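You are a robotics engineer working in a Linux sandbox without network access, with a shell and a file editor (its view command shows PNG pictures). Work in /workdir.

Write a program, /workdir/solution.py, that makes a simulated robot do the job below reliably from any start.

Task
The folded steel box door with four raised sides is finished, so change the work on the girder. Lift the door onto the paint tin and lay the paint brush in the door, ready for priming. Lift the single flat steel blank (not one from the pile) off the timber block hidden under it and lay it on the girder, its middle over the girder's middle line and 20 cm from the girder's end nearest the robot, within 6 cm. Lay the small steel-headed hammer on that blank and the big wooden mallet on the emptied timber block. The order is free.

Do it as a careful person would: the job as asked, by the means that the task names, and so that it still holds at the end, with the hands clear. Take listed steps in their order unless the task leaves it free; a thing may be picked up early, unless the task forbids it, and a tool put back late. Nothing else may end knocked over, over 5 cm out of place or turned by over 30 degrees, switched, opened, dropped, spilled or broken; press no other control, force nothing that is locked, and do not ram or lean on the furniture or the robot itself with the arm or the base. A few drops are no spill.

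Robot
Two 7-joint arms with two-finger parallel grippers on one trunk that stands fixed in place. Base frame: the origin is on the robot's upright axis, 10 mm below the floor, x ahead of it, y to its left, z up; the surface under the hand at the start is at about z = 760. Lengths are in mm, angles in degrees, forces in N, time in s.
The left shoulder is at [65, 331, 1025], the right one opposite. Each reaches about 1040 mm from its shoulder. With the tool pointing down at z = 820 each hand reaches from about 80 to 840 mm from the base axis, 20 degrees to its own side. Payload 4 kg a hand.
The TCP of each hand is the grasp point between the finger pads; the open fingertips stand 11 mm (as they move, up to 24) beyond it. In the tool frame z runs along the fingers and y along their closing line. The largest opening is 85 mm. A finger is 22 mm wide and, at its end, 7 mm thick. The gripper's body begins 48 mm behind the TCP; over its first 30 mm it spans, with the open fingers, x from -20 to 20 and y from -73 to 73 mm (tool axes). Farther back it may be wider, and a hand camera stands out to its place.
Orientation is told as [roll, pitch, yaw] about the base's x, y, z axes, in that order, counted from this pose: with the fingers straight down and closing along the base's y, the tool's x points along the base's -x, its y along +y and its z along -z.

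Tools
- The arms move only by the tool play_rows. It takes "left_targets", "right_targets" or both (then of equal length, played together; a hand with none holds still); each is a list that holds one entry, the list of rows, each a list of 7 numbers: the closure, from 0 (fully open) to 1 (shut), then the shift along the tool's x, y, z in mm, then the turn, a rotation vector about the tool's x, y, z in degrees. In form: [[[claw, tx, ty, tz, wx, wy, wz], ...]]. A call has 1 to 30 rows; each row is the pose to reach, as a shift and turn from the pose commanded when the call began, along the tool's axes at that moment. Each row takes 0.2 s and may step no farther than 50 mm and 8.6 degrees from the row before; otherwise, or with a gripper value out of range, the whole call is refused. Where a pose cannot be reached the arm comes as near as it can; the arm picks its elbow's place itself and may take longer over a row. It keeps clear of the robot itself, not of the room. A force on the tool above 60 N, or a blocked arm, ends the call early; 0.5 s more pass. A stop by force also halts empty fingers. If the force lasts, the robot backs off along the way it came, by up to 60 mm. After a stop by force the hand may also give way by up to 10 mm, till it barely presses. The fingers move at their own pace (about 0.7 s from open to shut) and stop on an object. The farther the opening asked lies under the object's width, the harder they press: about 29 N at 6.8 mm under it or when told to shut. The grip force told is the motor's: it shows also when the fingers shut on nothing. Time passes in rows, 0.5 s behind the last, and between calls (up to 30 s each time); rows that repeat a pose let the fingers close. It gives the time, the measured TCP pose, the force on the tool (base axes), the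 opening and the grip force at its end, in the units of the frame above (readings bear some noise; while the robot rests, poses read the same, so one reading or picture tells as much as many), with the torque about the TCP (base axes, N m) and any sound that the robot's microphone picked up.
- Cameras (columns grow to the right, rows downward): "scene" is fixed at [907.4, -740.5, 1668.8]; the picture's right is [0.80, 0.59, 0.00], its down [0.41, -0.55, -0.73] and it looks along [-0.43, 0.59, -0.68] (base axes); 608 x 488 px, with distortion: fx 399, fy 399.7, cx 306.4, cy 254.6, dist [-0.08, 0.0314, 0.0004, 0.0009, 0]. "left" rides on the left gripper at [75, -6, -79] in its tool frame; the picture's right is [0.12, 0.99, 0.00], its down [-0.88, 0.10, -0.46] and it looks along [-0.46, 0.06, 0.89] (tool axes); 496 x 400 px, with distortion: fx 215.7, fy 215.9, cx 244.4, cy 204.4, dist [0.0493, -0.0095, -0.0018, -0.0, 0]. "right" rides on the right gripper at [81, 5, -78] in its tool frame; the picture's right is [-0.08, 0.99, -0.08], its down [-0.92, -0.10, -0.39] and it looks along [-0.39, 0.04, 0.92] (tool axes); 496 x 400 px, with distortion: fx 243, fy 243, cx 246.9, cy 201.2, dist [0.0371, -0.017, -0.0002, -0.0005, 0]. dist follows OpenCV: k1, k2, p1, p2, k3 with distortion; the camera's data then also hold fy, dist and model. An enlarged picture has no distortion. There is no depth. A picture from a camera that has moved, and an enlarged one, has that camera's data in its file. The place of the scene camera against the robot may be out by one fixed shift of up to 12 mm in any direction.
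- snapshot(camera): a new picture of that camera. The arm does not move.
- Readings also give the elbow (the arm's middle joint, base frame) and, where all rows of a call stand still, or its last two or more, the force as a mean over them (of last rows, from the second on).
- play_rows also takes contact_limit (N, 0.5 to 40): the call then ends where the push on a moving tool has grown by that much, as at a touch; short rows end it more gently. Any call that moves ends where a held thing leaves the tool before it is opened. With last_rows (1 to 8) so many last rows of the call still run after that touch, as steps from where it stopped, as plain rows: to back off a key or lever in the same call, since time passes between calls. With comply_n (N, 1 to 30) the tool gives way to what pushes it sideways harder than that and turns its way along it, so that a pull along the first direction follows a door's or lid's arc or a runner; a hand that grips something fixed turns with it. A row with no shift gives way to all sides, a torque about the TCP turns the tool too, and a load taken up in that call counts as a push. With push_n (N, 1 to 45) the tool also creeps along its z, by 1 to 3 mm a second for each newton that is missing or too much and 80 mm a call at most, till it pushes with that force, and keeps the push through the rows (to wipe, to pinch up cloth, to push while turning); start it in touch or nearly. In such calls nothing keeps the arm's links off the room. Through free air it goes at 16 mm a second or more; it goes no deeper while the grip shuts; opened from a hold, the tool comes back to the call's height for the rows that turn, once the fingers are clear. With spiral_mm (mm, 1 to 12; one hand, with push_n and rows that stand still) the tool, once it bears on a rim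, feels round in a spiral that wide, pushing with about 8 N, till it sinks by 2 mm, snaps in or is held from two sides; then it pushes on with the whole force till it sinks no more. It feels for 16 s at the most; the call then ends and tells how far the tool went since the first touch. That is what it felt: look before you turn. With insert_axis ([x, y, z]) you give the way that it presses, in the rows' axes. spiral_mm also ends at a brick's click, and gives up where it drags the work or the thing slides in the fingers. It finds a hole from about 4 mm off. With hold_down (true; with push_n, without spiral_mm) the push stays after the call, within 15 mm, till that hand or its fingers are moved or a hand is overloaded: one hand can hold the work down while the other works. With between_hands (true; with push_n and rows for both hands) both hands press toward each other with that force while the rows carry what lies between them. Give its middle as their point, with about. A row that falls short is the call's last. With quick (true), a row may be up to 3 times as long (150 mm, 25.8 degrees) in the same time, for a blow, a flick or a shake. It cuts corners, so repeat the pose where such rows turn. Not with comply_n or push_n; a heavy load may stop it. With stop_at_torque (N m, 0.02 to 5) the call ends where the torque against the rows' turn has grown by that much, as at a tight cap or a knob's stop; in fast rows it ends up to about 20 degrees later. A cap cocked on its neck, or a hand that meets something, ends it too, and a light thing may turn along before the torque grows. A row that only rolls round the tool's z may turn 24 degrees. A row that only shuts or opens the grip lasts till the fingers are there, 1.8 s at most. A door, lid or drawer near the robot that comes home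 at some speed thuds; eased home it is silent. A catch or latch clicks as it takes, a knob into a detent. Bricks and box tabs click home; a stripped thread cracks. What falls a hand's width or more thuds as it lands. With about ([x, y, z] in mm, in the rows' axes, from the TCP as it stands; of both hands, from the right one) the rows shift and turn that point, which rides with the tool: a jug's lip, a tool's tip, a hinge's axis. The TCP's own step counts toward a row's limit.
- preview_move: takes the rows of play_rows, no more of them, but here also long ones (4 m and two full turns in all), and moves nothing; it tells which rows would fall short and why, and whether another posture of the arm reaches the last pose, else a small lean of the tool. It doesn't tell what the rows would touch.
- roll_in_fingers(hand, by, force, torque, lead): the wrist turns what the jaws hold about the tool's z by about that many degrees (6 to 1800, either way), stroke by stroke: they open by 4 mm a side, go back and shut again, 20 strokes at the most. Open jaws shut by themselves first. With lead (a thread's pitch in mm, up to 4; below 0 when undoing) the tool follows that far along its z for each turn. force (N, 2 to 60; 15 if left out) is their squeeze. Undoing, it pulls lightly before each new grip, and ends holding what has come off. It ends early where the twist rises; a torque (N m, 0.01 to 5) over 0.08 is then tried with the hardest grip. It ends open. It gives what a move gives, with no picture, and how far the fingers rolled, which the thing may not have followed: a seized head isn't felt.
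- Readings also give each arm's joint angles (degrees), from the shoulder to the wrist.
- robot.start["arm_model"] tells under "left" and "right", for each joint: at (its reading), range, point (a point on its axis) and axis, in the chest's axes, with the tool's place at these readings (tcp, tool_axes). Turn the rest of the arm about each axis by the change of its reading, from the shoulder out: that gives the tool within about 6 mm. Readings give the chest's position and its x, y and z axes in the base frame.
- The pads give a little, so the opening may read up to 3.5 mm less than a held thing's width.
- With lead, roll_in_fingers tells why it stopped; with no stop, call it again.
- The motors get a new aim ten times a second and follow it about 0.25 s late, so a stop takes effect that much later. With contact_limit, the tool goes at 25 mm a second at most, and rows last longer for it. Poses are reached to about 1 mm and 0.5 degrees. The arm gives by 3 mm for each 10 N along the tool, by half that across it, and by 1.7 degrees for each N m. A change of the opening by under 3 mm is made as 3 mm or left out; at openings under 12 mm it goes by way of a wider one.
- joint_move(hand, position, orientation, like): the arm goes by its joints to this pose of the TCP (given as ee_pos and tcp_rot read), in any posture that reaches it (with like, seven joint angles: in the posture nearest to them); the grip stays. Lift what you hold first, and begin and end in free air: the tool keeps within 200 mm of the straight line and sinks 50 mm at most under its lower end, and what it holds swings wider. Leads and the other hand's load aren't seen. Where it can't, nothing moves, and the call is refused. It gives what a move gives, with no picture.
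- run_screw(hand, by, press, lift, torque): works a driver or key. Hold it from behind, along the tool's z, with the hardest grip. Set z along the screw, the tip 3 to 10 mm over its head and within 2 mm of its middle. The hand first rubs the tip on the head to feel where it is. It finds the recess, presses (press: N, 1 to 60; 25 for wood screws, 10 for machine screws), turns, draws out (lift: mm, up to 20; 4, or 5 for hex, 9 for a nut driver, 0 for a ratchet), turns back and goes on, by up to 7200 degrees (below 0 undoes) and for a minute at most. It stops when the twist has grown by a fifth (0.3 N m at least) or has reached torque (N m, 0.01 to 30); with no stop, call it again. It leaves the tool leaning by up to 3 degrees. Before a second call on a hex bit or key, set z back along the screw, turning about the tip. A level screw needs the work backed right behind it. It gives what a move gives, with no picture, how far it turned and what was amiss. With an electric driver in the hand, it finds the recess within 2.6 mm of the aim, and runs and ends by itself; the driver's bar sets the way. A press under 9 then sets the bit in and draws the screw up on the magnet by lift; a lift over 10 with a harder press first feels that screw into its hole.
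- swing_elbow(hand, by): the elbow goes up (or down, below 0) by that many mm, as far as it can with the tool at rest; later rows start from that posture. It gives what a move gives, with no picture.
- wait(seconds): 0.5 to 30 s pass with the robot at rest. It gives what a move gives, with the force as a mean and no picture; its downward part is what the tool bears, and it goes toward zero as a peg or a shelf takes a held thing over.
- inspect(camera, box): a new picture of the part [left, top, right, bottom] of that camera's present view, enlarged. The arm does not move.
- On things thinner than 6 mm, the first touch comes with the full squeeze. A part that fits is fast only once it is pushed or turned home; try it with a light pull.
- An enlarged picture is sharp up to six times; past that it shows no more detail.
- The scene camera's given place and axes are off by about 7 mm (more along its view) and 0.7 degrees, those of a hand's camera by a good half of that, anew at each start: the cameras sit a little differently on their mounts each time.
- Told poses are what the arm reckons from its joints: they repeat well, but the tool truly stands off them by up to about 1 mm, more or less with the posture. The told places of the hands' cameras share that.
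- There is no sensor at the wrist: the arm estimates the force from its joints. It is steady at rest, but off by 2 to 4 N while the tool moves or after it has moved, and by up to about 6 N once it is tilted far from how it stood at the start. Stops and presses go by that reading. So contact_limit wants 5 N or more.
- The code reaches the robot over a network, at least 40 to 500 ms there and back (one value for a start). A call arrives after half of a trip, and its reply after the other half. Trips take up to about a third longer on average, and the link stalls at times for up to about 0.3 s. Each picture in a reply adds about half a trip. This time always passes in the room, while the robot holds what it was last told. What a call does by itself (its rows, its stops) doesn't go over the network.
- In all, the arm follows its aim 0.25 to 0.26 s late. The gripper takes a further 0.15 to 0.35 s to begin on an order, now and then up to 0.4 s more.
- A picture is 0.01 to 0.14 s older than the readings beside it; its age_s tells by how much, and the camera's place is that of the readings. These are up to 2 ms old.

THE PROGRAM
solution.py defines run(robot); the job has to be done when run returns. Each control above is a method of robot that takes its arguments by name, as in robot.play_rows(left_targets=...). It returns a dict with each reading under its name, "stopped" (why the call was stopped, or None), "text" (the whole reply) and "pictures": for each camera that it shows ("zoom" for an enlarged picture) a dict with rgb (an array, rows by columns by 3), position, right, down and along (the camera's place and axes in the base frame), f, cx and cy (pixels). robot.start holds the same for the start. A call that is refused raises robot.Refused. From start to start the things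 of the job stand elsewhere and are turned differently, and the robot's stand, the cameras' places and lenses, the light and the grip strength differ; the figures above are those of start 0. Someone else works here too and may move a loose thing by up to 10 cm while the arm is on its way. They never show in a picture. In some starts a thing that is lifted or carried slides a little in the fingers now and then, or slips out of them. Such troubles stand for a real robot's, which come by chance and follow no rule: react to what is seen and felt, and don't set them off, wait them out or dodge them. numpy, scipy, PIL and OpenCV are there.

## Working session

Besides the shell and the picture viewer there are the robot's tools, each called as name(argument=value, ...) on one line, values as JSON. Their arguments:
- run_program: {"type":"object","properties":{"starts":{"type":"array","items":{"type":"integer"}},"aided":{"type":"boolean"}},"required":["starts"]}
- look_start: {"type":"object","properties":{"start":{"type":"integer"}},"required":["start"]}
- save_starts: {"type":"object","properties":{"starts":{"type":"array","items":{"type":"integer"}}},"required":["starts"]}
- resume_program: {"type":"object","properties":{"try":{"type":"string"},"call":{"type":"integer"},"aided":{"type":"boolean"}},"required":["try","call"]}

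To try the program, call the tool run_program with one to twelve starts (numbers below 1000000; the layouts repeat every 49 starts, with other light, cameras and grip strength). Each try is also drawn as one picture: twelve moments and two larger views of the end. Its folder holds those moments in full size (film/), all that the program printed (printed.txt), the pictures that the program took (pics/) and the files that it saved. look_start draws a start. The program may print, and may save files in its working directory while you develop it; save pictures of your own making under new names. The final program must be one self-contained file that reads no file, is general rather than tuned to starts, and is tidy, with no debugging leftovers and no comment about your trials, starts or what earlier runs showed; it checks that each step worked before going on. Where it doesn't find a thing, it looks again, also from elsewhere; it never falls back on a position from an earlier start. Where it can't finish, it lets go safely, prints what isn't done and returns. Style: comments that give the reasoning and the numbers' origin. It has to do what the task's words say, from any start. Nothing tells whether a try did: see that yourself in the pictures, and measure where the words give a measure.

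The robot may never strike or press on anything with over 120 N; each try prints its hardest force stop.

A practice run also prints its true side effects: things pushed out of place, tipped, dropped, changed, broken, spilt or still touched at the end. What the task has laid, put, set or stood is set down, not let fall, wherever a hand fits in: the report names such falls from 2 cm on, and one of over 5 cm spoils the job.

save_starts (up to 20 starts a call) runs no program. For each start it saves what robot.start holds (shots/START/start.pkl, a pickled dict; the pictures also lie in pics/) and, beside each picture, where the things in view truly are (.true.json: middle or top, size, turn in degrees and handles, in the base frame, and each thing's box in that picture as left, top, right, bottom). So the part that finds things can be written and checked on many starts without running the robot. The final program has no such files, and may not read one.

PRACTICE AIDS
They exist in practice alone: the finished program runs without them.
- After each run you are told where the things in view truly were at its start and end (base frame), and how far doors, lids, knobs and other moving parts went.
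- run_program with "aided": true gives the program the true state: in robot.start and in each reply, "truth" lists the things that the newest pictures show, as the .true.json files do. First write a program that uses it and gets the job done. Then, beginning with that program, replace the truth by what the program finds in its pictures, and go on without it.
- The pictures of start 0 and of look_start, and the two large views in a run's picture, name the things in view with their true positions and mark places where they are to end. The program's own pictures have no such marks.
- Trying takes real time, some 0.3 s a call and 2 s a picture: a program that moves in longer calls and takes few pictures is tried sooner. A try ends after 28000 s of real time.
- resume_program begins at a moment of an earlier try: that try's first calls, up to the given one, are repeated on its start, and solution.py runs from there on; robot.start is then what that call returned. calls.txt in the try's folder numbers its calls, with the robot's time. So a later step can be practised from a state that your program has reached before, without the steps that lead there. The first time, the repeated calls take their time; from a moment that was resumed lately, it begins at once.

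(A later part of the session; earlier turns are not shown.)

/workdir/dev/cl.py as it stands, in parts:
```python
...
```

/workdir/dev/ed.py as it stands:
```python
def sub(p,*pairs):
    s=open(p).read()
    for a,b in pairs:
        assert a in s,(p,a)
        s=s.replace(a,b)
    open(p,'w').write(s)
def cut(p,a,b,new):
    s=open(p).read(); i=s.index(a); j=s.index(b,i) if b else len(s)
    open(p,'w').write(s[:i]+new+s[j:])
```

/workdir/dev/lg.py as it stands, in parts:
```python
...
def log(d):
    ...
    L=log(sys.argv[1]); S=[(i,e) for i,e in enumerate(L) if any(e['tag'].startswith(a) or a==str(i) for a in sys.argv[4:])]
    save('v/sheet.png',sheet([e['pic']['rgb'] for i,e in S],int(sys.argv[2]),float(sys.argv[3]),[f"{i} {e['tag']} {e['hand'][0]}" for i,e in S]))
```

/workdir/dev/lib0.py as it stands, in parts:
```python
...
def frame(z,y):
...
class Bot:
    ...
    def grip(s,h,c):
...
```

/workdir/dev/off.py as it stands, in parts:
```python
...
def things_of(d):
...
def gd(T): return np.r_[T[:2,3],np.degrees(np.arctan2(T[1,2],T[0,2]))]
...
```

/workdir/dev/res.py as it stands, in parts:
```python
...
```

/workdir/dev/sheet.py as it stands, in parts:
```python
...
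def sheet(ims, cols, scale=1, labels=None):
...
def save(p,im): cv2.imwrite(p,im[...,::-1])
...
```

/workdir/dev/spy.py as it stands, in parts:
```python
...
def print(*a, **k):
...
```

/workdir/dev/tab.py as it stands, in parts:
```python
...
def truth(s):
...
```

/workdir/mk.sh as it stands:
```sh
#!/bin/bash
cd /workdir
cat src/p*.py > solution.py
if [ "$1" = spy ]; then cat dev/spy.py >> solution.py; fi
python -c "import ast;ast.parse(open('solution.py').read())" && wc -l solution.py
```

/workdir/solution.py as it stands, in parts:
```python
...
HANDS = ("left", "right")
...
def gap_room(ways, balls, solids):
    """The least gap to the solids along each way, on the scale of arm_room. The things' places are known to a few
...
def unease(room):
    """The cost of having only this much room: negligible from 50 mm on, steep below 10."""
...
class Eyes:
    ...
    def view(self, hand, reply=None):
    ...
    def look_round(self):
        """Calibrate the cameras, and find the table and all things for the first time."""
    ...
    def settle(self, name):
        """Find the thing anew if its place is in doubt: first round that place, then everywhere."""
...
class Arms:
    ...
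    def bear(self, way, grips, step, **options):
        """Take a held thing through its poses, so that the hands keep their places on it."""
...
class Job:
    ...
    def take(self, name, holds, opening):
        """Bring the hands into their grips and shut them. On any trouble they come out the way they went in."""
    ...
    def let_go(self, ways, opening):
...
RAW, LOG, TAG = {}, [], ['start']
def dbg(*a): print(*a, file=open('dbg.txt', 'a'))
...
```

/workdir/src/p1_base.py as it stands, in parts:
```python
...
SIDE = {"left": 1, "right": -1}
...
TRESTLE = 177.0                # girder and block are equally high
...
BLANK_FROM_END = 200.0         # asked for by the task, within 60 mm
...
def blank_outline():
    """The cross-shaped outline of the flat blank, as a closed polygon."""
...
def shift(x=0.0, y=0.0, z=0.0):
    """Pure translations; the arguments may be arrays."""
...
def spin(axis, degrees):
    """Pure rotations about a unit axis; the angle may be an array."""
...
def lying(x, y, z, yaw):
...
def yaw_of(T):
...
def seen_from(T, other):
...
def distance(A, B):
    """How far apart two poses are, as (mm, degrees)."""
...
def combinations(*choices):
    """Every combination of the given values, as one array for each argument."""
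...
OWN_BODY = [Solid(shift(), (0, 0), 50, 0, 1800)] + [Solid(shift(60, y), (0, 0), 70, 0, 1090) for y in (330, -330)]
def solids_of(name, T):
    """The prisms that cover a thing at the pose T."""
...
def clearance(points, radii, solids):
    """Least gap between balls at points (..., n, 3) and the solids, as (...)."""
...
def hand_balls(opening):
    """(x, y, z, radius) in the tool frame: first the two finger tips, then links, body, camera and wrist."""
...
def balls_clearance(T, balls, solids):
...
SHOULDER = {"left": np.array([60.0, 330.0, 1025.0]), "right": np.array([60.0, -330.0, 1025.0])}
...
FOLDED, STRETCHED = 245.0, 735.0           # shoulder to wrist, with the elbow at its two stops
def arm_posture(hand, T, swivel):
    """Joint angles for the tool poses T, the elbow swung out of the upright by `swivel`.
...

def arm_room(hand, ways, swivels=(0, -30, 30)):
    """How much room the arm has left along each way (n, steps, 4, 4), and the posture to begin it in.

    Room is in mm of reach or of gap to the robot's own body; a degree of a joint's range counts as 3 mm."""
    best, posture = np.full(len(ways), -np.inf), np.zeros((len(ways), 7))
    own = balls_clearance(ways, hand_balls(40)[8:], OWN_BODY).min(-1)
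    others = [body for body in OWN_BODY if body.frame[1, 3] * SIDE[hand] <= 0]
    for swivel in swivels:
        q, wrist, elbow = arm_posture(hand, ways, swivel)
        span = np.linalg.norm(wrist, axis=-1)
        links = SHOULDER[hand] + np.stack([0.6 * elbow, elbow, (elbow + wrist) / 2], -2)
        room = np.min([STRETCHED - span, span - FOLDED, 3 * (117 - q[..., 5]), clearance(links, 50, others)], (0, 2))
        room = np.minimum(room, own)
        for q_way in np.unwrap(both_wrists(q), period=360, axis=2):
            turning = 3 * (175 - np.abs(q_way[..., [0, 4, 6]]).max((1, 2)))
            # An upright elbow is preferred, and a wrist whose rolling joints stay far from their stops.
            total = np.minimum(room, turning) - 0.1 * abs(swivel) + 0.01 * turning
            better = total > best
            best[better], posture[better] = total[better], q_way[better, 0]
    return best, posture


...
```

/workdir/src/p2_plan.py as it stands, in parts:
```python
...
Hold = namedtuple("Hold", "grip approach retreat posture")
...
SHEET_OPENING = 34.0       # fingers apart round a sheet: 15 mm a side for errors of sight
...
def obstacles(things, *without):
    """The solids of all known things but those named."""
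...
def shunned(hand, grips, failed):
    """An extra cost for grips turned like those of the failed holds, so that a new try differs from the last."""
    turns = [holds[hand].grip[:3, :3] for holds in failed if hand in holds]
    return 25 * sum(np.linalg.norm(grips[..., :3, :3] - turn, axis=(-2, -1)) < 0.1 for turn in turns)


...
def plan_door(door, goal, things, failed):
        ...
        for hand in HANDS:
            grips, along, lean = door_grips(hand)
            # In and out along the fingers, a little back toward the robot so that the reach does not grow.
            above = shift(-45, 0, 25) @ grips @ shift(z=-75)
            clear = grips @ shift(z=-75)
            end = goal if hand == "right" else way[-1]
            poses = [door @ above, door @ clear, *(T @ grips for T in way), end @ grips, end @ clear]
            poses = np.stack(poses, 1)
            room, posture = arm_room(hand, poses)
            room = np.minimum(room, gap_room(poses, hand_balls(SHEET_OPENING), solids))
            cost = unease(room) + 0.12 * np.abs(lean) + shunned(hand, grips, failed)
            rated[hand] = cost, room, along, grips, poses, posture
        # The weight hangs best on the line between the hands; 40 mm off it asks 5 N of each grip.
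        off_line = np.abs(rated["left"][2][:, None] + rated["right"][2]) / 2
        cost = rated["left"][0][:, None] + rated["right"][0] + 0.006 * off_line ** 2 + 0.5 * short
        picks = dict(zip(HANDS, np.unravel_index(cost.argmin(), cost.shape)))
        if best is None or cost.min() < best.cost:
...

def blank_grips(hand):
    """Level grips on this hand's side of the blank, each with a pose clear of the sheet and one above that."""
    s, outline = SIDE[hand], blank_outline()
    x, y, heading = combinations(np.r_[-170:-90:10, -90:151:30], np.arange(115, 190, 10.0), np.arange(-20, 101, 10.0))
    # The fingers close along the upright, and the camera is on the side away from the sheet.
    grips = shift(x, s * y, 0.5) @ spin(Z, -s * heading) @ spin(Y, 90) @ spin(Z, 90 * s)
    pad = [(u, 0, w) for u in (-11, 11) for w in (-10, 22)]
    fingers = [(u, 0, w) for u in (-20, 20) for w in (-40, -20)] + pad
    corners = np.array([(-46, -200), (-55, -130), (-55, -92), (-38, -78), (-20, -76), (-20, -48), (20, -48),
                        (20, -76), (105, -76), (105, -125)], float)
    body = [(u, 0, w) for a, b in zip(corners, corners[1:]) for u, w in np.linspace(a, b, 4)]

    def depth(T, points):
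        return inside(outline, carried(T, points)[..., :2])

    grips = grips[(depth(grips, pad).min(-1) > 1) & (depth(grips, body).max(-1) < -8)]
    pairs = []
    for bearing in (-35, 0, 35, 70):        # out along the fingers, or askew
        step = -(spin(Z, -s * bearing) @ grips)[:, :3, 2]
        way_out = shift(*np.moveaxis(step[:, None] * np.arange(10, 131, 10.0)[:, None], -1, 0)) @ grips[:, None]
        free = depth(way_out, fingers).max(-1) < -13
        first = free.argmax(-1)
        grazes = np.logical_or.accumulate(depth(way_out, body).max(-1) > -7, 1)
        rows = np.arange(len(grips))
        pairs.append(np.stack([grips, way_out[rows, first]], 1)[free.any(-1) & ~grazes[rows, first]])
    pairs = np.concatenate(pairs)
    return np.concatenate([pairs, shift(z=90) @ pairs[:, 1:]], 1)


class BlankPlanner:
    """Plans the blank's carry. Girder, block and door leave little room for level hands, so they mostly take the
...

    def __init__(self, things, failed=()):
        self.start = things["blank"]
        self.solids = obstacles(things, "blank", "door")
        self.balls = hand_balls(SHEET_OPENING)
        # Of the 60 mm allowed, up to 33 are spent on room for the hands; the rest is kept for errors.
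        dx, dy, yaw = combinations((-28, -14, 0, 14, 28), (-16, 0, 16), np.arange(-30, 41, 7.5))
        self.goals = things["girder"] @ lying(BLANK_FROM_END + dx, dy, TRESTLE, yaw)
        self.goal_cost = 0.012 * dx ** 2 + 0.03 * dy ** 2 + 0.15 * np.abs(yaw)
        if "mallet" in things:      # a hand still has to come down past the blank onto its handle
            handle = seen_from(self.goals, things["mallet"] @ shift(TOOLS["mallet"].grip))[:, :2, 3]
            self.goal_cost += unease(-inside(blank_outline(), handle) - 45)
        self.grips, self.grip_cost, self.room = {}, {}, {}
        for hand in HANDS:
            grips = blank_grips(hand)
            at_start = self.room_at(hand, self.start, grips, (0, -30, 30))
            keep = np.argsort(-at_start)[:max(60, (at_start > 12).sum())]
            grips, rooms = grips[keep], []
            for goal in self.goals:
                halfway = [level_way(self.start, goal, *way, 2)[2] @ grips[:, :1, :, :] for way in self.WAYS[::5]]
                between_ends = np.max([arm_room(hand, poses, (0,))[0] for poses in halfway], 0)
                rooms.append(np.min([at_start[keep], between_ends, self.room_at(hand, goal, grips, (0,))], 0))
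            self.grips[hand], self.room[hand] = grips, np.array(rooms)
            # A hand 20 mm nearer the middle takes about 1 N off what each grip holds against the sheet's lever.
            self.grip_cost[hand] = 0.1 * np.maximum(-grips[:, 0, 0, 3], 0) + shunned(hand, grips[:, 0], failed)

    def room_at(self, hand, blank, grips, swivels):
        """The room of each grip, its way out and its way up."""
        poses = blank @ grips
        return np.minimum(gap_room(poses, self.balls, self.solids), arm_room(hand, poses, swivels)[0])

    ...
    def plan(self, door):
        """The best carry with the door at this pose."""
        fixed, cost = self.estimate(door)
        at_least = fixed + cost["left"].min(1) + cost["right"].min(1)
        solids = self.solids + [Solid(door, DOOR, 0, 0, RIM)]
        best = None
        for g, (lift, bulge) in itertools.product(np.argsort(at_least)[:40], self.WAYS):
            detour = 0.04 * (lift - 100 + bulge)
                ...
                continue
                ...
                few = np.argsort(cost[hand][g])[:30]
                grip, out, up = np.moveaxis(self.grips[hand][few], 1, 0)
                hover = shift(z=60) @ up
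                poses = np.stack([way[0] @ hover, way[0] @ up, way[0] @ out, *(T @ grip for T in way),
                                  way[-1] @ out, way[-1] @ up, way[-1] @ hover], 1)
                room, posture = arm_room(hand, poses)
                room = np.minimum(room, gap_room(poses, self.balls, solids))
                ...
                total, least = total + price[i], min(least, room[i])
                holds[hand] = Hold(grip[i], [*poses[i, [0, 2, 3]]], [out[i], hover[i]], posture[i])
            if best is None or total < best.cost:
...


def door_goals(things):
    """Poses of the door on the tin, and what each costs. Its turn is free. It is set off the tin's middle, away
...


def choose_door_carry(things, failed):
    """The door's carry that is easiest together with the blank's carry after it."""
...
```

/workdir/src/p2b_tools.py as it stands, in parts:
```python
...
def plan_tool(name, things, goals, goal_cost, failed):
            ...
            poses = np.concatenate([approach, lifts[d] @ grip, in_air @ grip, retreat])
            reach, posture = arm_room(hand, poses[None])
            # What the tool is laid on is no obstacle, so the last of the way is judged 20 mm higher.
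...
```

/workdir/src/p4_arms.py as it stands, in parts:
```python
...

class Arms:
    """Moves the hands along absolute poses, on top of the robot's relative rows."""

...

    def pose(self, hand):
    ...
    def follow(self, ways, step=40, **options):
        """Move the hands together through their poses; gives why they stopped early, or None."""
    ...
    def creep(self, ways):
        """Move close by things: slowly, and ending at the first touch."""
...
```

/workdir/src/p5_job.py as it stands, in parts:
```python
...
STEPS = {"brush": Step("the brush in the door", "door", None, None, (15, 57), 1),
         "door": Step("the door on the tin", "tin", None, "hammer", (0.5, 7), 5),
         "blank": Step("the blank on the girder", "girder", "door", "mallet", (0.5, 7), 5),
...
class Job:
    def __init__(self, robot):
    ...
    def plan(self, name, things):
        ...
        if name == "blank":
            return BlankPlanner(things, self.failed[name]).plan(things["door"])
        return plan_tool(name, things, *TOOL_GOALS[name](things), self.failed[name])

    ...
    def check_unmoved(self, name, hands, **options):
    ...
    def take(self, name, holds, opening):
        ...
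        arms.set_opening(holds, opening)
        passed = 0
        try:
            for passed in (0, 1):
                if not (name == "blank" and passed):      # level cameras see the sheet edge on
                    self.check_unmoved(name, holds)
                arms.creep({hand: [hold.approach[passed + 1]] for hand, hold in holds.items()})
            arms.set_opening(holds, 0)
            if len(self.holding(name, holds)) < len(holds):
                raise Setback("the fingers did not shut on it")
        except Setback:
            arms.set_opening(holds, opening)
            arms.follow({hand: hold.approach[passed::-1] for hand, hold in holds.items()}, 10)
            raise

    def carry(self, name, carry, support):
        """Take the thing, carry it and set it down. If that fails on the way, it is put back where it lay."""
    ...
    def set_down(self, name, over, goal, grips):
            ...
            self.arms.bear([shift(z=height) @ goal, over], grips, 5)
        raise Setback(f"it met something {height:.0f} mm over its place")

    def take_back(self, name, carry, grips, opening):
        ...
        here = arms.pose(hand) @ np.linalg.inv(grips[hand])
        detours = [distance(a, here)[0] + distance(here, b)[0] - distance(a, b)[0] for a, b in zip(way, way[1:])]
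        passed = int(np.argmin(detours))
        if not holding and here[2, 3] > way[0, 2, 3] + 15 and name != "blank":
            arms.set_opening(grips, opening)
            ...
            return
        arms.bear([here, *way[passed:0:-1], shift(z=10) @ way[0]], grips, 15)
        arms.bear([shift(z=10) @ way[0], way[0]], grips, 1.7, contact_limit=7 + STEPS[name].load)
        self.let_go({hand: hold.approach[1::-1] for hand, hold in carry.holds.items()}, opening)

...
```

View /workdir/runs/016_start43/film.png

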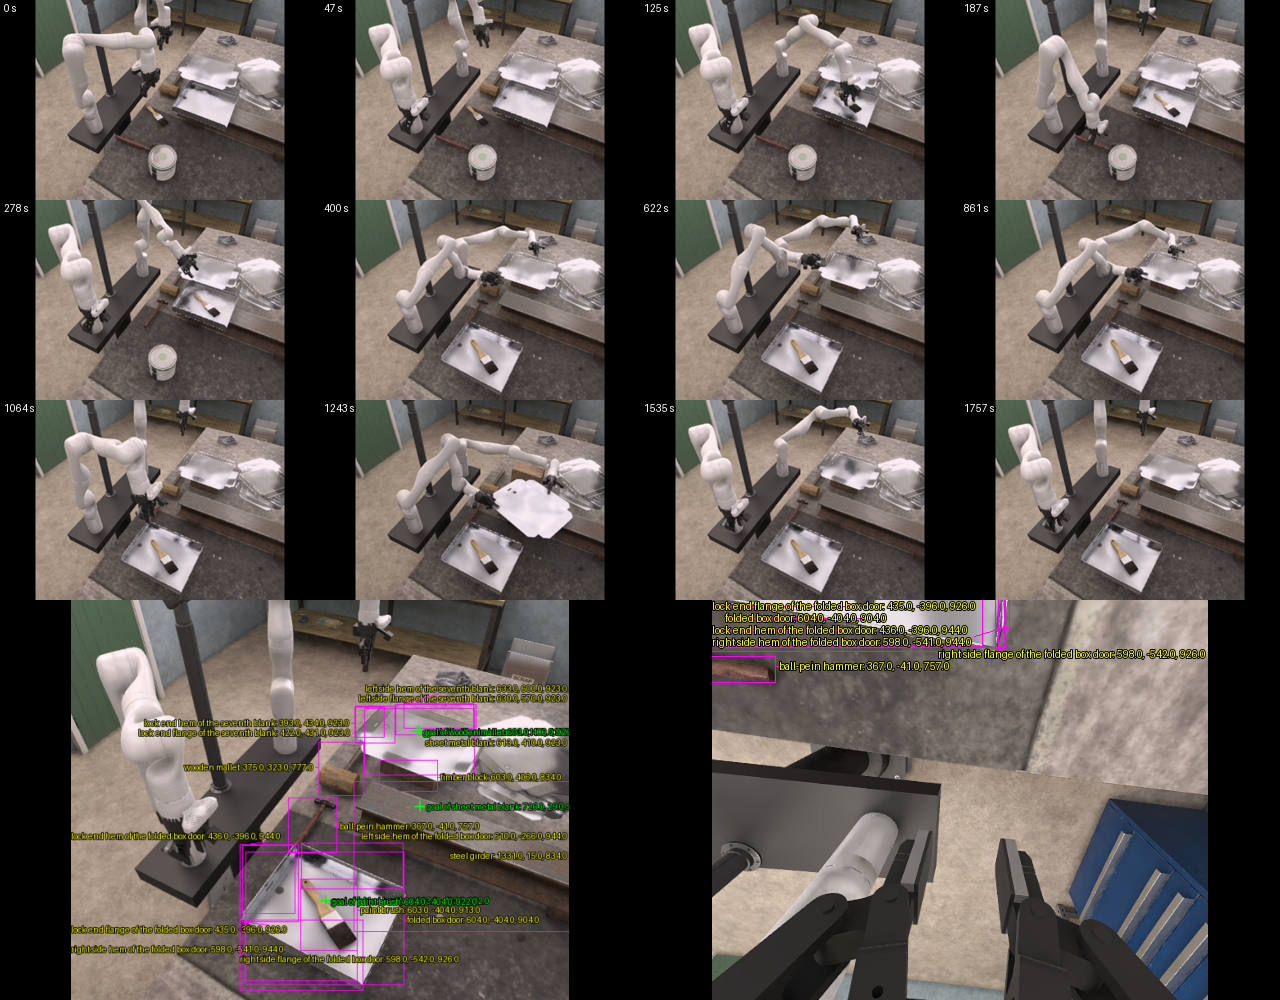

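```bash
cd /workdir; export OMP_NUM_THREADS=1; python - <<'E'
import sys; sys.path.insert(0,'dev')
from ed import *
sub('src/p1_base.py',
("def arm_room(hand, ways, swivels=(0, -30, 30)):","def arm_room(hand, ways, swivels=(0, -30, 30), solids=()):"),
("Room is in mm of reach or of gap to the robot's own body; a degree of a joint's range counts as 3 mm.",
 "Room is in mm of reach, of gap to the robot's own body or of the forearm's gap to the solids. A degree of a\n    joint's range counts as 3 mm."),
("""        links = SHOULDER[hand] + np.stack([0.6 * elbow, elbow, (elbow + wrist) / 2], -2)
        room = np.min([STRETCHED - span, span - FOLDED, 3 * (117 - q[..., 5]), clearance(links, 50, others)], (0, 2))
""","""        links = SHOULDER[hand] + np.stack([0.6 * elbow, *np.linspace(elbow, wrist, 4)[:-1]], -2)
        gap = np.minimum(clearance(links, 50, others), 2 * clearance(links[..., 1:, :], 46, solids))
        room = np.min([STRETCHED - span, span - FOLDED, 3 * (117 - q[..., 5]), gap], (0, 2))
"""))
sub('src/p2_plan.py',("room, posture = arm_room(hand, poses)","room, posture = arm_room(hand, poses, solids=solids)"),
("arm_room(hand, poses, swivels)[0])","arm_room(hand, poses, swivels, self.block)[0])"),
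("""        self.solids = obstacles(things, "blank", "door")
""","""        self.solids, self.block = obstacles(things, "blank", "door"), solids_of("block", things["block"])
"""))
sub('src/p2b_tools.py',("arm_room(hand, poses[None])","arm_room(hand, poses[None], solids=solids)"))
E
cat > dev/t9.py <<'E'
import sys; sys.path.insert(0,'dev')
from t8 import *
def parts(hand,poses,solids):
    o=[]
    for sw in (0,-30,30):
        q,w,e=arm_posture(hand,poses,sw); span=np.linalg.norm(w,axis=-1)
        links=SHOULDER[hand]+np.stack([0.6*e,*np.linspace(e,w,4)[:-1]],-2); others=[b for b in OWN_BODY if b.frame[1,3]*SIDE[hand]<=0]
        d=dict(str=STRETCHED-span,fold=span-FOLDED,q6=3*(117-q[:,5]),links=clearance(links,50,others),fore=2*clearance(links[:,1:],46,solids),own=balls_clearance(poses,hand_balls(40)[8:],OWN_BODY),gap=6+2*balls_clearance(poses,hand_balls(34),solids))
        o.append((min(v.min() for v in d.values()),sw,' '.join('%s%.0f@%d'%(k,v.min(),v.argmin()) for k,v in d.items() if v.min()<30)))
    return max(o,key=lambda a:a[0])[1:]
for s in map(int,sys.argv[1:]):
    th=off.things_of(truth(s)); th['girder']=th['girder']@shift(4); th.pop('brush'); t=time.time(); c=choose_door_carry(th,[]); th['door']=c.goal; b=BlankPlanner(th).plan(c.goal); g=seen_from(th['girder'],b.goal)
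    print(s,'%.0fs'%(time.time()-t),'door r%.0f yaw%.0f off%.0f'%(c.room,yaw_of(c.goal)-yaw_of(th['girder']),np.linalg.norm((c.goal-th['tin'])[:2,3])),'blank r%.0f'%b.room,np.r_[g[:2,3],yaw_of(g)],'lift',(b.way[1]-b.way[0])[2,3])
    for h,o in b.holds.items():
        poses=np.array([*o.approach,*(T@o.grip for T in b.way[1:]),*(b.goal@T for T in o.retreat)])
        print('    ',h,off.gd(o.grip),len(poses),*parts(h,poses,obstacles(th,'blank','door floor')))
E
python dev/t9.py 43 42 19 20 37 16 35 38 29 24
```

```text
43 16s door r53 yaw-48 off0 blank r-0 [214.   0.  -8.] lift 100.0
     left [-170.  115.  -40.] 14 0 fold17@13 gap-0@11
     right [-130. -175.   10.] 14 0 fold14@13 q627@12 links23@0 gap9@12
42 10s door r54 yaw-16 off18 blank r11 [172.  16. -15.] lift 130.0
     left [ 60. 175. -70.] 14 -30 
     right [-150. -155.   80.] 14 0 fold14@0 gap12@1
19 10s door r53 yaw8 off18 blank r9 [200.   0.  -0.] lift 100.0
     left [-170.  115.  -50.] 14 -30 q624@0
     right [-120. -175.   30.] 14 0 fold13@13 q612@12 gap7@12
20 16s door r50 yaw-8 off0 blank r5 [200.  16. -23.] lift 100.0
     left [  0. 175. -60.] 14 -30 str5@12 fore11@11 gap13@12
     right [-140. -175.   10.] 14 0 gap26@11
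37 13s door r56 yaw-8 off0 blank r6 [228.  16. -23.] lift 130.0
     left [-30. 175. -60.] 14 -30 str13@12 q626@0 fore26@11 gap6@12
     right [-130. -175.   20.] 14 0 fold25@13 links16@3 gap22@11
16 13s door r45 yaw-16 off0 blank r14 [200.  -0. -30.] lift 100.0
     left [-30. 175. -60.] 14 -30 
     right [-130. -175.   20.] 14 0 fold17@13 links21@3 gap20@11
35 15s door r51 yaw-40 off18 blank r15 [200.   0.   8.] lift 100.0
     left [-150.  145.  -60.] 14 -30 fold20@13 q617@0 gap16@11
     right [-160. -125.   50.] 14 0 fold27@13 links29@0 gap24@12
38 18s door r41 yaw-24 off0 blank r22 [200.   0.  23.] lift 200.0
     left [-140.  175.    0.] 14 0 fold20@4
     right [-150. -155.   20.] 14 30 
29 11s door r45 yaw24 off18 blank r18 [200.   0.  -0.] lift 100.0
     left [-170.  115.  -50.] 14 -30 
     right [-170. -125.   60.] 14 0 fold23@13 gap16@10
24 16s door r42 yaw-24 off0 blank r21 [214. -16.   0.] lift 100.0
     left [-160.  135.  -50.] 14 -30 fold28@13 q628@0 gap24@11
     right [-110. -175.   40.] 14 30 
```

```bash
cd /workdir; export OMP_NUM_THREADS=1; python - <<'E'
import sys; sys.path.insert(0,'dev')
from ed import *
sub('src/p2_plan.py',
('''def blank_grips(hand):
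    """Level grips on this hand's side of the blank, each with a pose clear of the sheet and one above that."""
    s, outline = SIDE[hand], blank_outline()
    x, y, heading = combinations(np.r_[-170:-90:10, -90:151:30], np.arange(115, 190, 10.0), np.arange(-20, 101, 10.0))
    # The fingers close along the upright, and the camera is on the side away from the sheet.
    grips = shift(x, s * y, 0.5) @ spin(Z, -s * heading) @ spin(Y, 90) @ spin(Z, 90 * s)
''','''def blank_grips(hand, near=None):
    """Level grips on this hand's side of the blank: all over it, or finely spaced near the given one.

    Each comes with its way out: clear of the sheet, up past its edge, and on up to over the grip."""
    s, outline = SIDE[hand], blank_outline()
    if near is None:      # the fingers close along the upright, and the camera is on the side away from the sheet
        x, y, heading = combinations(np.r_[-170:-90:10, -90:151:30], np.arange(115, 190, 10.0), np.arange(-20, 101, 10.0))
        grips = lying(x, s * y, 0.5, -s * heading) @ spin(Y, 90) @ spin(Z, 90 * s)
    else:
        grips = round_about(near, np.arange(-12, 13, 4.0), np.arange(-9, 10, 3.0))
'''),
("    return np.concatenate([pairs, shift(z=90) @ pairs[:, 1:]], 1)\n",
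"""    up, hover = shift(z=40) @ pairs[:, 1:], shift(z=150) @ pairs[:, :1]
    return np.concatenate([pairs, up, 0.6 * up + 0.4 * hover, hover], 1)
"""),
("def blank_grips(",'''def round_about(T, shifts, turns):
    """The pose shifted along x and y and turned about the upright through it, in every combination."""
    x, y, turn = combinations(shifts, shifts, turns)
    return lying(T[0, 3] + x, T[1, 3] + y, T[2, 3], turn) @ shift(*-T[:3, 3]) @ T


def blank_grips('''),
)
cut('src/p2_plan.py',"    def __init__(self, things, failed=()):",'        if "mallet" in things:','''    def __init__(self, things, failed=(), near=None):
        """Takes a coarse choice of all goals and grips, or a fine choice of those near a given carry."""
        self.start = things["blank"]
        self.solids, self.block = obstacles(things, "blank", "door"), solids_of("block", things["block"])
        self.balls = hand_balls(SHEET_OPENING)
        asked = things["girder"] @ shift(BLANK_FROM_END, 0, TRESTLE)
        if near is None:
            dx, dy, yaw = combinations((-28, -14, 0, 14, 28), (-16, 0, 16), np.arange(-37.5, 41, 7.5))
            goals = asked @ lying(dx, dy, 0, yaw)
        else:
            goals = round_about(near.goal, np.arange(-12, 13, 6.0), np.arange(-6, 7, 3.0))
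        # Of the 60 mm allowed, up to 35 are spent on room for the hands; the rest is kept for errors.
        self.goals = goals[np.linalg.norm((goals - asked)[:, :2, 3], axis=-1) < 35]
        off = seen_from(asked, self.goals)
        self.goal_cost = off[:, :2, 3] ** 2 @ (0.012, 0.025) + 0.15 * np.abs(yaw_of(off))
''')
sub('src/p2_plan.py',
("            grips = blank_grips(hand)\n","            grips = blank_grips(hand, near and near.holds[hand].grip)\n"),
("        poses = blank @ grips\n","        poses = blank @ grips[:, :-1]\n"),
("""                grip, out, up = np.moveaxis(self.grips[hand][few], 1, 0)
                hover = shift(z=60) @ up
                poses = np.stack([way[0] @ hover, way[0] @ up, way[0] @ out, *(T @ grip for T in way),
                                  way[-1] @ out, way[-1] @ up, way[-1] @ hover], 1)
""","""                grips = self.grips[hand][few]
                approach = way[0] @ grips[:, ::-1]
                poses = np.concatenate([approach, way[1:-1] @ grips[:, :1], way[-1] @ grips], 1)
"""),
("Hold(grip[i], [*poses[i, [0, 2, 3]]], [out[i], hover[i]], posture[i])","Hold(grips[i, 0], [*approach[i]], [*grips[i, 1:]], posture[i])"),
("def door_goals(things):",'''def plan_blank(things, failed):
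    coarse = BlankPlanner(things, failed).plan(things["door"])
    return BlankPlanner(things, failed, near=coarse).plan(things["door"])


def door_goals(things):'''),
("np.linalg.norm(grips[..., :3, :3] - turn, axis=(-2, -1)) < 0.1 for","np.linalg.norm(grips[..., :3, :3] - turn, axis=(-2, -1)) < 0.2 for"),
("grips turned like those of the failed holds, so that a new try differs from the last.","grips turned within 8 degrees of a failed hold, so that a new try differs from the last."),
)
sub('src/p5_job.py',('BlankPlanner(things, self.failed[name]).plan(things["door"])','plan_blank(things, self.failed[name])'),
('mm over its place")','mm over its place", hindered=True)'),
("""        passed = 0
        try:
            for passed in (0, 1):
                if not (name == "blank" and passed):      # level cameras see the sheet edge on
                    self.check_unmoved(name, holds)
                arms.creep({hand: [hold.approach[passed + 1]] for hand, hold in holds.items()})
""","""        try:
            self.check_unmoved(name, holds)
            arms.creep({hand: hold.approach[1:-1] for hand, hold in holds.items()})
            if name != "blank":      # level cameras see the sheet edge on
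                self.check_unmoved(name, holds)
            arms.creep({hand: hold.approach[-1:] for hand, hold in holds.items()})
"""),
("            arms.follow({hand: hold.approach[passed::-1] for hand, hold in holds.items()}, 10)\n",
"""            passed = min(leg_at(hold.approach, arms.pose(hand)) for hand, hold in holds.items())
            arms.follow({hand: hold.approach[passed::-1] for hand, hold in holds.items()}, 10)
"""),
("""        detours = [distance(a, here)[0] + distance(here, b)[0] - distance(a, b)[0] for a, b in zip(way, way[1:])]
        passed = int(np.argmin(detours))
""",""),
("*way[passed:0:-1]","*way[leg_at(way, here):0:-1]"),
("hold.approach[1::-1] for hand, hold in carry","hold.approach[-2::-1] for hand, hold in carry"),
)
sub('src/p4_arms.py',("class Arms:",'''def leg_at(way, T):
    """The number of the way's leg on which this pose lies."""
    return int(np.argmin([distance(a, T)[0] + distance(T, b)[0] - distance(a, b)[0] for a, b in zip(way, way[1:])]))


class Arms:'''))
sub('dev/t9.py',("BlankPlanner(th).plan(c.goal)","plan_blank(th,[])"))
E
(python dev/t9.py 43 42 19 20 37 > v/a.txt & python dev/t9.py 16 35 38 29 24 0 > v/b.txt; wait); cat v/a.txt v/b.txt
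```

```text
43 23s door r49 yaw-40 off18 blank r20 [208.  -4.  -4.] lift 100.0
     left [-182.  103.  -49.] 18 0 gap28@13
     right [-130. -179.    4.] 18 0 fold17@15 q630@14 links20@0 own18@0 gap22@14
42 15s door r54 yaw-16 off18 blank r16 [178.  22. -15.] lift 130.0
     left [102. 179. -64.] 18 -30 
     right [-154. -159.   80.] 18 0 fold14@11 gap14@13
19 18s door r53 yaw8 off18 blank r25 [212.   7.  -0.] lift 100.0
     left [-178.  107.  -50.] 18 -30 
     right [-126. -173.   30.] 18 30 fold25@15 q630@13 fore30@14 own30@0 gap23@14
20 25s door r50 yaw-8 off0 blank r12 [206.  16. -20.] lift 100.0
     left [ 12. 179. -60.] 18 -30 str14@14 fore21@13 gap12@14
     right [-128. -183.    7.] 18 0 
37 21s door r56 yaw-8 off0 blank r12 [200.  10. -26.] lift 100.0
     left [ -8. 179. -57.] 18 -30 str16@14 fore12@13 gap12@14
     right [-122. -179.   20.] 18 0 links19@5
16 20s door r45 yaw-16 off0 blank r27 [206.  -1. -30.] lift 100.0
     left [-18. 179. -54.] 18 -30 
     right [-122. -179.   20.] 18 0 fold27@15 links27@0 gap27@13
35 21s door r53 yaw-32 off0 blank r23 [194.   6.   8.] lift 100.0
     left [-162.  133.  -63.] 18 -30 fold24@15 q625@2 gap26@13
     right [-182. -107.   56.] 18 0 
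38 31s door r41 yaw-24 off0 blank r34 [200.   0.  23.] lift 200.0
     left [-130.  177.   -4.] 18 0 
     right [-142. -151.   20.] 18 30 
29 17s door r57 yaw0 off0 blank r23 [200.  -4.  -8.] lift 100.0
     left [-182.  103.  -40.] 18 -30 gap30@13
     right [-138. -179.   23.] 18 0 links27@0 own22@0 gap21@15
24 23s door r42 yaw-24 off0 blank r25 [226. -16.   3.] lift 100.0
     left [-160.  135.  -53.] 18 -30 fold26@15 gap26@13
     right [-106. -179.   43.] 18 30 
0 25s door r51 yaw-16 off0 blank r34 [201.  -4.   3.] lift 100.0
     left [-162.  127.  -56.] 18 -30 
     right [-122. -177.   31.] 18 30 
```

```bash
cd /workdir; export OMP_NUM_THREADS=1
./mk.sh spy; cat >> solution.py <<'E'

def run(robot):
    job = Job(robot); job.eyes.look_round(); arms = job.arms; th = job.things
    for x, y, hd in ((-150, 150, 30), (-166, 120, 45), (-184, 105, 45), (-184, 105, 60)):
        holds = {}
        for h in HANDS:
            s = SIDE[h]; want = lying(x, s * y, 0.5, -s * hd) @ spin(Y, 90) @ spin(Z, 90 * s)
            G = blank_grips(h, want); room, post = arm_room(h, th['blank'] @ G[:, ::-1], solids=obstacles(th, 'blank'))
            room = np.minimum(room, gap_room(th['blank'] @ G, hand_balls(34), obstacles(th, 'blank')))
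            i = (unease(room) + np.linalg.norm((G[:, 0] - want)[:, :3, 3], axis=-1) + 30 * np.linalg.norm((G[:, 0] - want)[:, :3, 2], axis=-1)).argmin()
            holds[h] = Hold(G[i, 0], [*(th['blank'] @ G[i, ::-1])], [*G[i, 1:]], post[i]); dbg(h, G[i, 0, :2, 3], np.degrees(np.arctan2(G[i,0,1,2], G[i,0,0,2])), 'room', room[i])
        try: job.take('blank', holds, SHEET_OPENING)
        except Setback as e: dbg(e); continue
        B = th['blank']; grips = {h: seen_from(B, arms.pose(h)) for h in HANDS}
        arms.bear([B, shift(z=60) @ B], grips, 10); job.eyes.view('left'); dbg('blank', RAW['sheet metal blank']['centre'], RAW['sheet metal blank']['tilt'])
        arms.bear([shift(z=60) @ B, shift(0, 60, 60) @ B, shift(z=60) @ B], grips, 25); job.eyes.view('left'); dbg('blank', RAW['sheet metal blank']['centre'], RAW['sheet metal blank']['tilt'], arms.readings['left_ft_torque'], arms.readings['right_ft_torque'])
        arms.bear([shift(z=60) @ B, B], grips, 4)
        job.let_go({h: o.approach[-2::-1] for h, o in holds.items()}, SHEET_OPENING)
        job.eyes.doubtful.add('blank'); job.eyes.settle('blank')
E
```

```text
1764 solution.py
```

run_program(starts=[4], aided=true)

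```text
start 4: the program ran to its end; ended at 426 s after 156 calls; force stops 0; side effects: none; picture: runs/017_start4/film.png
truly, at the start (base frame, mm): folded box door middle [756.0, -63.0, 925.0], turned -92.0 degrees; paint tin middle [769.0, -494.0, 826.0], turned -3.0 degrees; paint brush middle [368.0, -140.0, 756.0], turned 115.0 degrees; sheet metal blank middle [668.0, 319.0, 925.0], turned -92.0 degrees; steel girder middle [1391.0, -79.0, 836.0], turned -92.0 degrees; ball-pein hammer middle [417.0, -490.0, 759.0], turned -146.0 degrees; wooden mallet middle [291.0, 238.0, 779.0], turned -93.0 degrees; timber block middle [668.0, 319.0, 836.0], turned -92.0 degrees; lock end hem of the folded box door middle [588.0, -58.0, 965.0], turned to 172.0 degrees (shut 0.0, open 90.0); lock end flange of the folded box door middle [588.0, -58.0, 948.0], turned to 90.0 degrees (shut 0.0, open 90.0); lock end hem of the seventh blank middle [448.0, 326.0, 925.0], turned to 0.0 degrees (shut 0.0, open 90.0); lock end flange of the seventh blank middle [477.0, 325.0, 925.0], turned to 0.0 degrees (shut 0.0, open 90.0); right side hem of the seventh blank middle [662.0, 129.0, 925.0], turned to 0.0 degrees (shut 0.0, open 90.0); right side flange of the seventh blank middle [663.0, 158.0, 925.0], turned to 0.0 degrees (shut 0.0, open 90.0); right side hem of the folded box door middle [752.0, -201.0, 965.0], turned to 172.0 degrees (shut 0.0, open 90.0); right side flange of the folded box door middle [752.0, -201.0, 948.0], turned to 90.0 degrees (shut 0.0, open 90.0)
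truly, at the end (base frame, mm): folded box door middle [756.0, -63.0, 925.0], turned -92.0 degrees; paint tin middle [769.0, -494.0, 826.0], turned -3.0 degrees; paint brush middle [368.0, -140.0, 756.0], turned 115.0 degrees; sheet metal blank middle [669.0, 319.0, 925.0], turned -92.0 degrees; steel girder middle [1391.0, -79.0, 836.0], turned -92.0 degrees; ball-pein hammer middle [417.0, -490.0, 759.0], turned -146.0 degrees; wooden mallet middle [291.0, 238.0, 779.0], turned -93.0 degrees; lock end flange of the seventh blank middle [478.0, 324.0, 925.0], turned to -0.3 degrees (shut 0.0, open 90.0); lock end hem of the seventh blank middle [448.0, 325.0, 925.0], turned to -0.0 degrees (shut 0.0, open 90.0); left side flange of the seventh blank middle [674.0, 480.0, 925.0], turned to -0.0 degrees (shut 0.0, open 90.0); left side hem of the seventh blank middle [674.0, 509.0, 925.0], turned to -0.0 degrees (shut 0.0, open 90.0); right side flange of the seventh blank middle [665.0, 158.0, 925.0], turned to -0.0 degrees (shut 0.0, open 90.0); right side hem of the seventh blank middle [664.0, 129.0, 925.0], turned to -0.0 degrees (shut 0.0, open 90.0); hinge end flange of the seventh blank middle [861.0, 314.0, 925.0], turned to -0.0 degrees (shut 0.0, open 90.0); left side hem of the folded box door middle [761.0, 75.0, 965.0], turned to 172.0 degrees (shut 0.0, open 90.0); left side flange of the folded box door middle [761.0, 75.0, 948.0], turned to 90.0 degrees (shut 0.0, open 90.0)
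truly, parts that move: lock end hem of the folded box door turns from 0 (shut) to 90 (open) degrees: 172 at the start, 172 to 172 on the way, 172 at the end; lock end flange of the folded box door turns from 0 (shut) to 90 (open) degrees: 90 at the start, 90 to 90 on the way, 90 at the end; lock end hem of the seventh blank turns from 0 (shut) to 90 (open) degrees: 0 at the start, 0 to 0 on the way, -0 at the end; lock end flange of the seventh blank turns from 0 (shut) to 90 (open) degrees: 0 at the start, -0.3 to 0 on the way, -0.3 at the end; right side hem of the seventh blank turns from 0 (shut) to 90 (open) degrees: 0 at the start, 0 to 0 on the way, -0 at the end; right side flange of the seventh blank turns from 0 (shut) to 90 (open) degrees: 0 at the start, 0 to 0 on the way, -0 at the end; right side hem of the folded box door turns from 0 (shut) to 90 (open) degrees: 172 at the start, 172 to 172 on the way, 172 at the end; right side flange of the folded box door turns from 0 (shut) to 90 (open) degrees: 90 at the start, 90 to 90 on the way, 90 at the end
```

```bash
cd /workdir; cut -c1-140 runs/017_start4/dbg.txt | grep -v "truth moved\|confirm\|find" | tail -n +7
```

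```text
table 747.4 747.0
left [-150.  150.] -29.999999999999996 room 124.85950290457457
right [-150. -150.] 29.999999999999996 room 76.11318961823436
   c43 t=128 l p=[523, 474, 925] F=[5, -5, -2] w=1.2 g=15 
   c43 t=128 r p=[514, 174, 925] F=[-1, 2, -2] w=1.2 g=15 
   c44 t=131 l p=[524, 474, 985] F=[5, -6, -6] w=2.3 g=16 
   c44 t=131 r p=[515, 173, 985] F=[0, 1, -7] w=2.3 g=16 
blank [669.0, 319.0, 979.0] 2
   c46 t=133 l p=[523, 474, 984] F=[5, -4, -6] w=2.3 g=16 
   c46 t=133 r p=[514, 174, 985] F=[-2, 1, -6] w=2.7 g=16 
blank [669.0, 319.0, 979.0] 2 [-0.01, 0.42, 0.55] [0.36, 0.42, -0.41]
   c48 t=138 l p=[523, 473, 925] F=[4, -2, -4] w=1.2 g=14 
   c48 t=138 r p=[514, 173, 925] F=[-1, -1, -4] w=1.2 g=15 
 seen blank #18 margin 0.21 [668. 317. 924.] -2 err [1. 1. 1.] tilt 0
left [-166.  120.] -45.0 room 115.7332686296158
right [-166. -120.] 45.0 room 56.05611746526036
   REFUSED joint_move was refused: it found no way there; nothing moved {'hand': 'right', 'position': [568.5, 188.2, 1278.9], 'orientation':
   c74 t=212 l p=[506, 442, 925] F=[5, -5, -1] w=1.2 g=15 
   c74 t=212 r p=[497, 202, 925] F=[-2, 2, -1] w=1.2 g=15 
   c75 t=215 l p=[506, 443, 986] F=[4, -4, -6] w=3.9 g=18 
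   c75 t=215 r p=[498, 202, 984] F=[0, 0, -8] w=3.1 g=20 
blank [669.0, 319.0, 974.0] 4
   c77 t=218 l p=[506, 442, 985] F=[5, -5, -5] w=4.7 g=18 
   c77 t=218 r p=[497, 202, 985] F=[0, 1, -7] w=4.3 g=18 
blank [668.0, 318.0, 971.0] 5 [0.08, 0.46, -0.17] [0.46, 0.41, 0.04]
   c79 t=222 l p=[506, 443, 926] F=[5, -3, -4] w=1.2 g=15 
   c79 t=222 r p=[498, 202, 926] F=[-2, 1, -3] w=1.2 g=14 
 seen blank #24 margin 0.20 [668. 317. 924.] -2 err [1. 1. 1.] tilt 0
left [-184.  105.] -45.0 room 125.19967406377972
right [-184. -105.] 45.0 room 57.805141078990076
   REFUSED joint_move was refused: it found no way there; nothing moved {'hand': 'right', 'position': [549.9, 207.1, 1278.5], 'orientation':
   c104 t=295 l p=[487, 428, 925] F=[5, -4, -2] w=1.2 g=15 
   c104 t=295 r p=[481, 217, 925] F=[-1, 2, -1] w=1.2 g=14 
   c105 t=297 l p=[487, 428, 985] F=[5, -5, -6] w=2.0 g=21 
   c105 t=297 r p=[481, 217, 984] F=[0, 2, -6] w=2.0 g=21 
blank [668.0, 318.0, 976.0] 3
   c107 t=301 l p=[488, 428, 985] F=[6, -5, -4] w=2.3 g=21 
   c107 t=301 r p=[482, 218, 985] F=[-1, 1, -6] w=2.3 g=20 
blank [669.0, 319.0, 978.0] 2 [0.35, 0.65, 0.16] [0.27, 0.68, -0.25]
   c109 t=306 l p=[488, 427, 925] F=[4, -4, -2] w=1.2 g=15 
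   c109 t=306 r p=[481, 217, 926] F=[-1, 0, -5] w=1.2 g=15 
 seen blank #30 margin 0.20 [669. 318. 924.] -2 err [0. 1. 1.] tilt 0
left [-184.  105.] -59.99999999999999 room 109.41733676682338
right [-184. -105.] 59.99999999999999 room 77.80189881797556
   REFUSED joint_move was refused: it found no way there; nothing moved {'hand': 'right', 'position': [565.4, 184.9, 1273.6], 'orientation':
   c135 t=380 l p=[488, 427, 925] F=[6, -4, -2] w=1.2 g=15 
   c135 t=380 r p=[482, 217, 924] F=[0, 0, -1] w=1.2 g=15 
   c136 t=382 l p=[488, 427, 984] F=[5, -5, -5] w=4.7 g=21 
   c136 t=382 r p=[482, 217, 984] F=[-1, 1, -6] w=5.1 g=20 
blank [668.0, 319.0, 963.0] 7
   c138 t=386 l p=[488, 427, 985] F=[5, -4, -5] w=7.0 g=20 
   c138 t=386 r p=[483, 217, 984] F=[-1, 0, -5] w=6.6 g=20 
blank [668.0, 319.0, 957.0] 9 [0.34, 0.63, -0.41] [-0.13, 0.57, 0.1]
   c140 t=391 l p=[488, 427, 926] F=[6, -4, -2] w=1.2 g=15 
   c140 t=391 r p=[482, 217, 926] F=[-1, 0, -4] w=1.2 g=15 
 seen blank #36 margin 0.20 [669. 318. 924.] -2 err [0. 1. 1.] tilt 0
```

```bash
cd /workdir; export OMP_NUM_THREADS=1; python - <<'E'
import sys; sys.path.insert(0,'dev')
from ed import *
sub('src/p2_plan.py',("""            # A hand 20 mm nearer the middle takes about 1 N off what each grip holds against the sheet's lever.
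            self.grip_cost[hand] = 0.1 * np.maximum(-grips[:, 0, 0, 3], 0) + shunned(hand, grips[:, 0], failed)
""","""            # With a lever of over 150 mm, the sheet's weight begins to prise a weak grip open.
            lever = np.maximum(-grips[:, 0, 0, 3], 0)
            self.grip_cost[hand] = 0.1 * lever + 0.01 * np.maximum(lever - 150, 0) ** 2 + shunned(hand, grips[:, 0], failed)
"""))
sub('src/p5_job.py',("(0.5, 7)","(0.5, 13)"))
from lg import log
from sheet import *
I=[];T=[]
for s in (42,59,68,69,86):
    for i,e in enumerate(log(f'runs/016_start{s}')):
        if e['tag'] in('support block','support blank'): I.append(e['pic']['rgb']); T.append(f"{s} {i}")
I=I[1::2]+I[0::2]; T=T[1::2]+T[0::2]
save('v/sheet.png',sheet(I,5,0.6,T))
E
grep -h "support" runs/016_*/dbg.txt; for s in 42 59 68 69 86; do grep -A18 "CARRY mallet" runs/016_start$s/dbg.txt | grep "^   c" | cut -c1-90 | tail -2; done
```

```text
  support door #15 fit 0.62 share 0.38 in_sight 0.86 [1. 0. 0.]
  support tin #22 fit 0.48 share 0.30 in_sight 0.68 [0. 2. 0.]
  support blank #35 fit 0.82 share 0.58 in_sight 0.98 [0. 0. 0.]
  support block #42 fit 0.25 share 0.00 in_sight 0.00 [0. 0. 0.]
  support door #15 fit 0.62 share 0.29 in_sight 0.99 [0. 1. 1.]
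  support tin #26 fit 0.41 share 0.14 in_sight 0.82 [3. 5. 0.]
  support door #15 fit 0.66 share 0.38 in_sight 0.94 [1. 1. 2.]
  support tin #22 fit 0.34 share 0.05 in_sight 1.00 [1. 7. 0.]
  support blank #35 fit 0.73 share 0.47 in_sight 0.94 [1. 0. 0.]
  support block #42 fit 0.25 share 0.01 in_sight 0.00 [0. 0. 0.]
  support door #15 fit 0.51 share 0.18 in_sight 1.00 [0. 1. 0.]
  support tin #22 fit 0.29 share 0.02 in_sight 1.00 [4. 4. 0.]
  support blank #37 fit 0.58 share 0.33 in_sight 0.89 [0. 1. 0.]
  support block #44 fit 0.22 share 0.08 in_sight 0.06 [0. 1. 5.]
  support door #15 fit 0.54 share 0.21 in_sight 1.00 [2. 0. 0.]
  support tin #22 fit 0.31 share 0.03 in_sight 1.00 [ 6. 20.  0.]
  support blank #35 fit 0.76 share 0.54 in_sight 0.95 [1. 2. 0.]
  support block #42 fit 0.25 share 0.00 in_sight 0.00 [0. 0. 0.]
  support door #15 fit 0.65 share 0.39 in_sight 0.91 [1. 0. 0.]
  support tin #22 fit 0.45 share 0.41 in_sight 0.56 [1. 3. 1.]
  support blank #35 fit 0.25 share 0.00 in_sight 0.00 [0. 0. 0.]
  support block #44 fit 0.20 share 0.10 in_sight 0.01 [2. 0. 0.]
   c168 t=436 l p=[509, 319, 972] F=[1, -2, 0] w=26.8 g=34 
   c169 t=439 l p=[519, 319, 961] F=[0, 1, -2] w=26.8 g=34 stopped in row 12 (left hand): 
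   c172 t=517 l p=[631, 504, 971] F=[1, -1, -9] w=26.5 g=44 
   c173 t=520 l p=[622, 503, 960] F=[1, 0, -6] w=26.5 g=44 stopped in row 14 (left hand): 
   c182 t=496 l p=[570, 523, 970] F=[0, 0, -8] w=26.3 g=40 
   c183 t=500 l p=[561, 524, 958] F=[0, -2, -4] w=26.3 g=40 stopped in row 13 (left hand):
   c167 t=482 l p=[596, 356, 971] F=[1, -1, -5] w=26.5 g=34 
   c168 t=485 l p=[590, 357, 959] F=[2, -1, -5] w=26.5 g=34 stopped in row 13 (left hand):
   c177 t=520 l p=[564, 400, 983] F=[-5, -2, -8] w=26.5 g=25 
   c178 t=523 l p=[555, 399, 972] F=[-4, -3, -8] w=26.5 g=25 stopped in row 13 (left hand)
```

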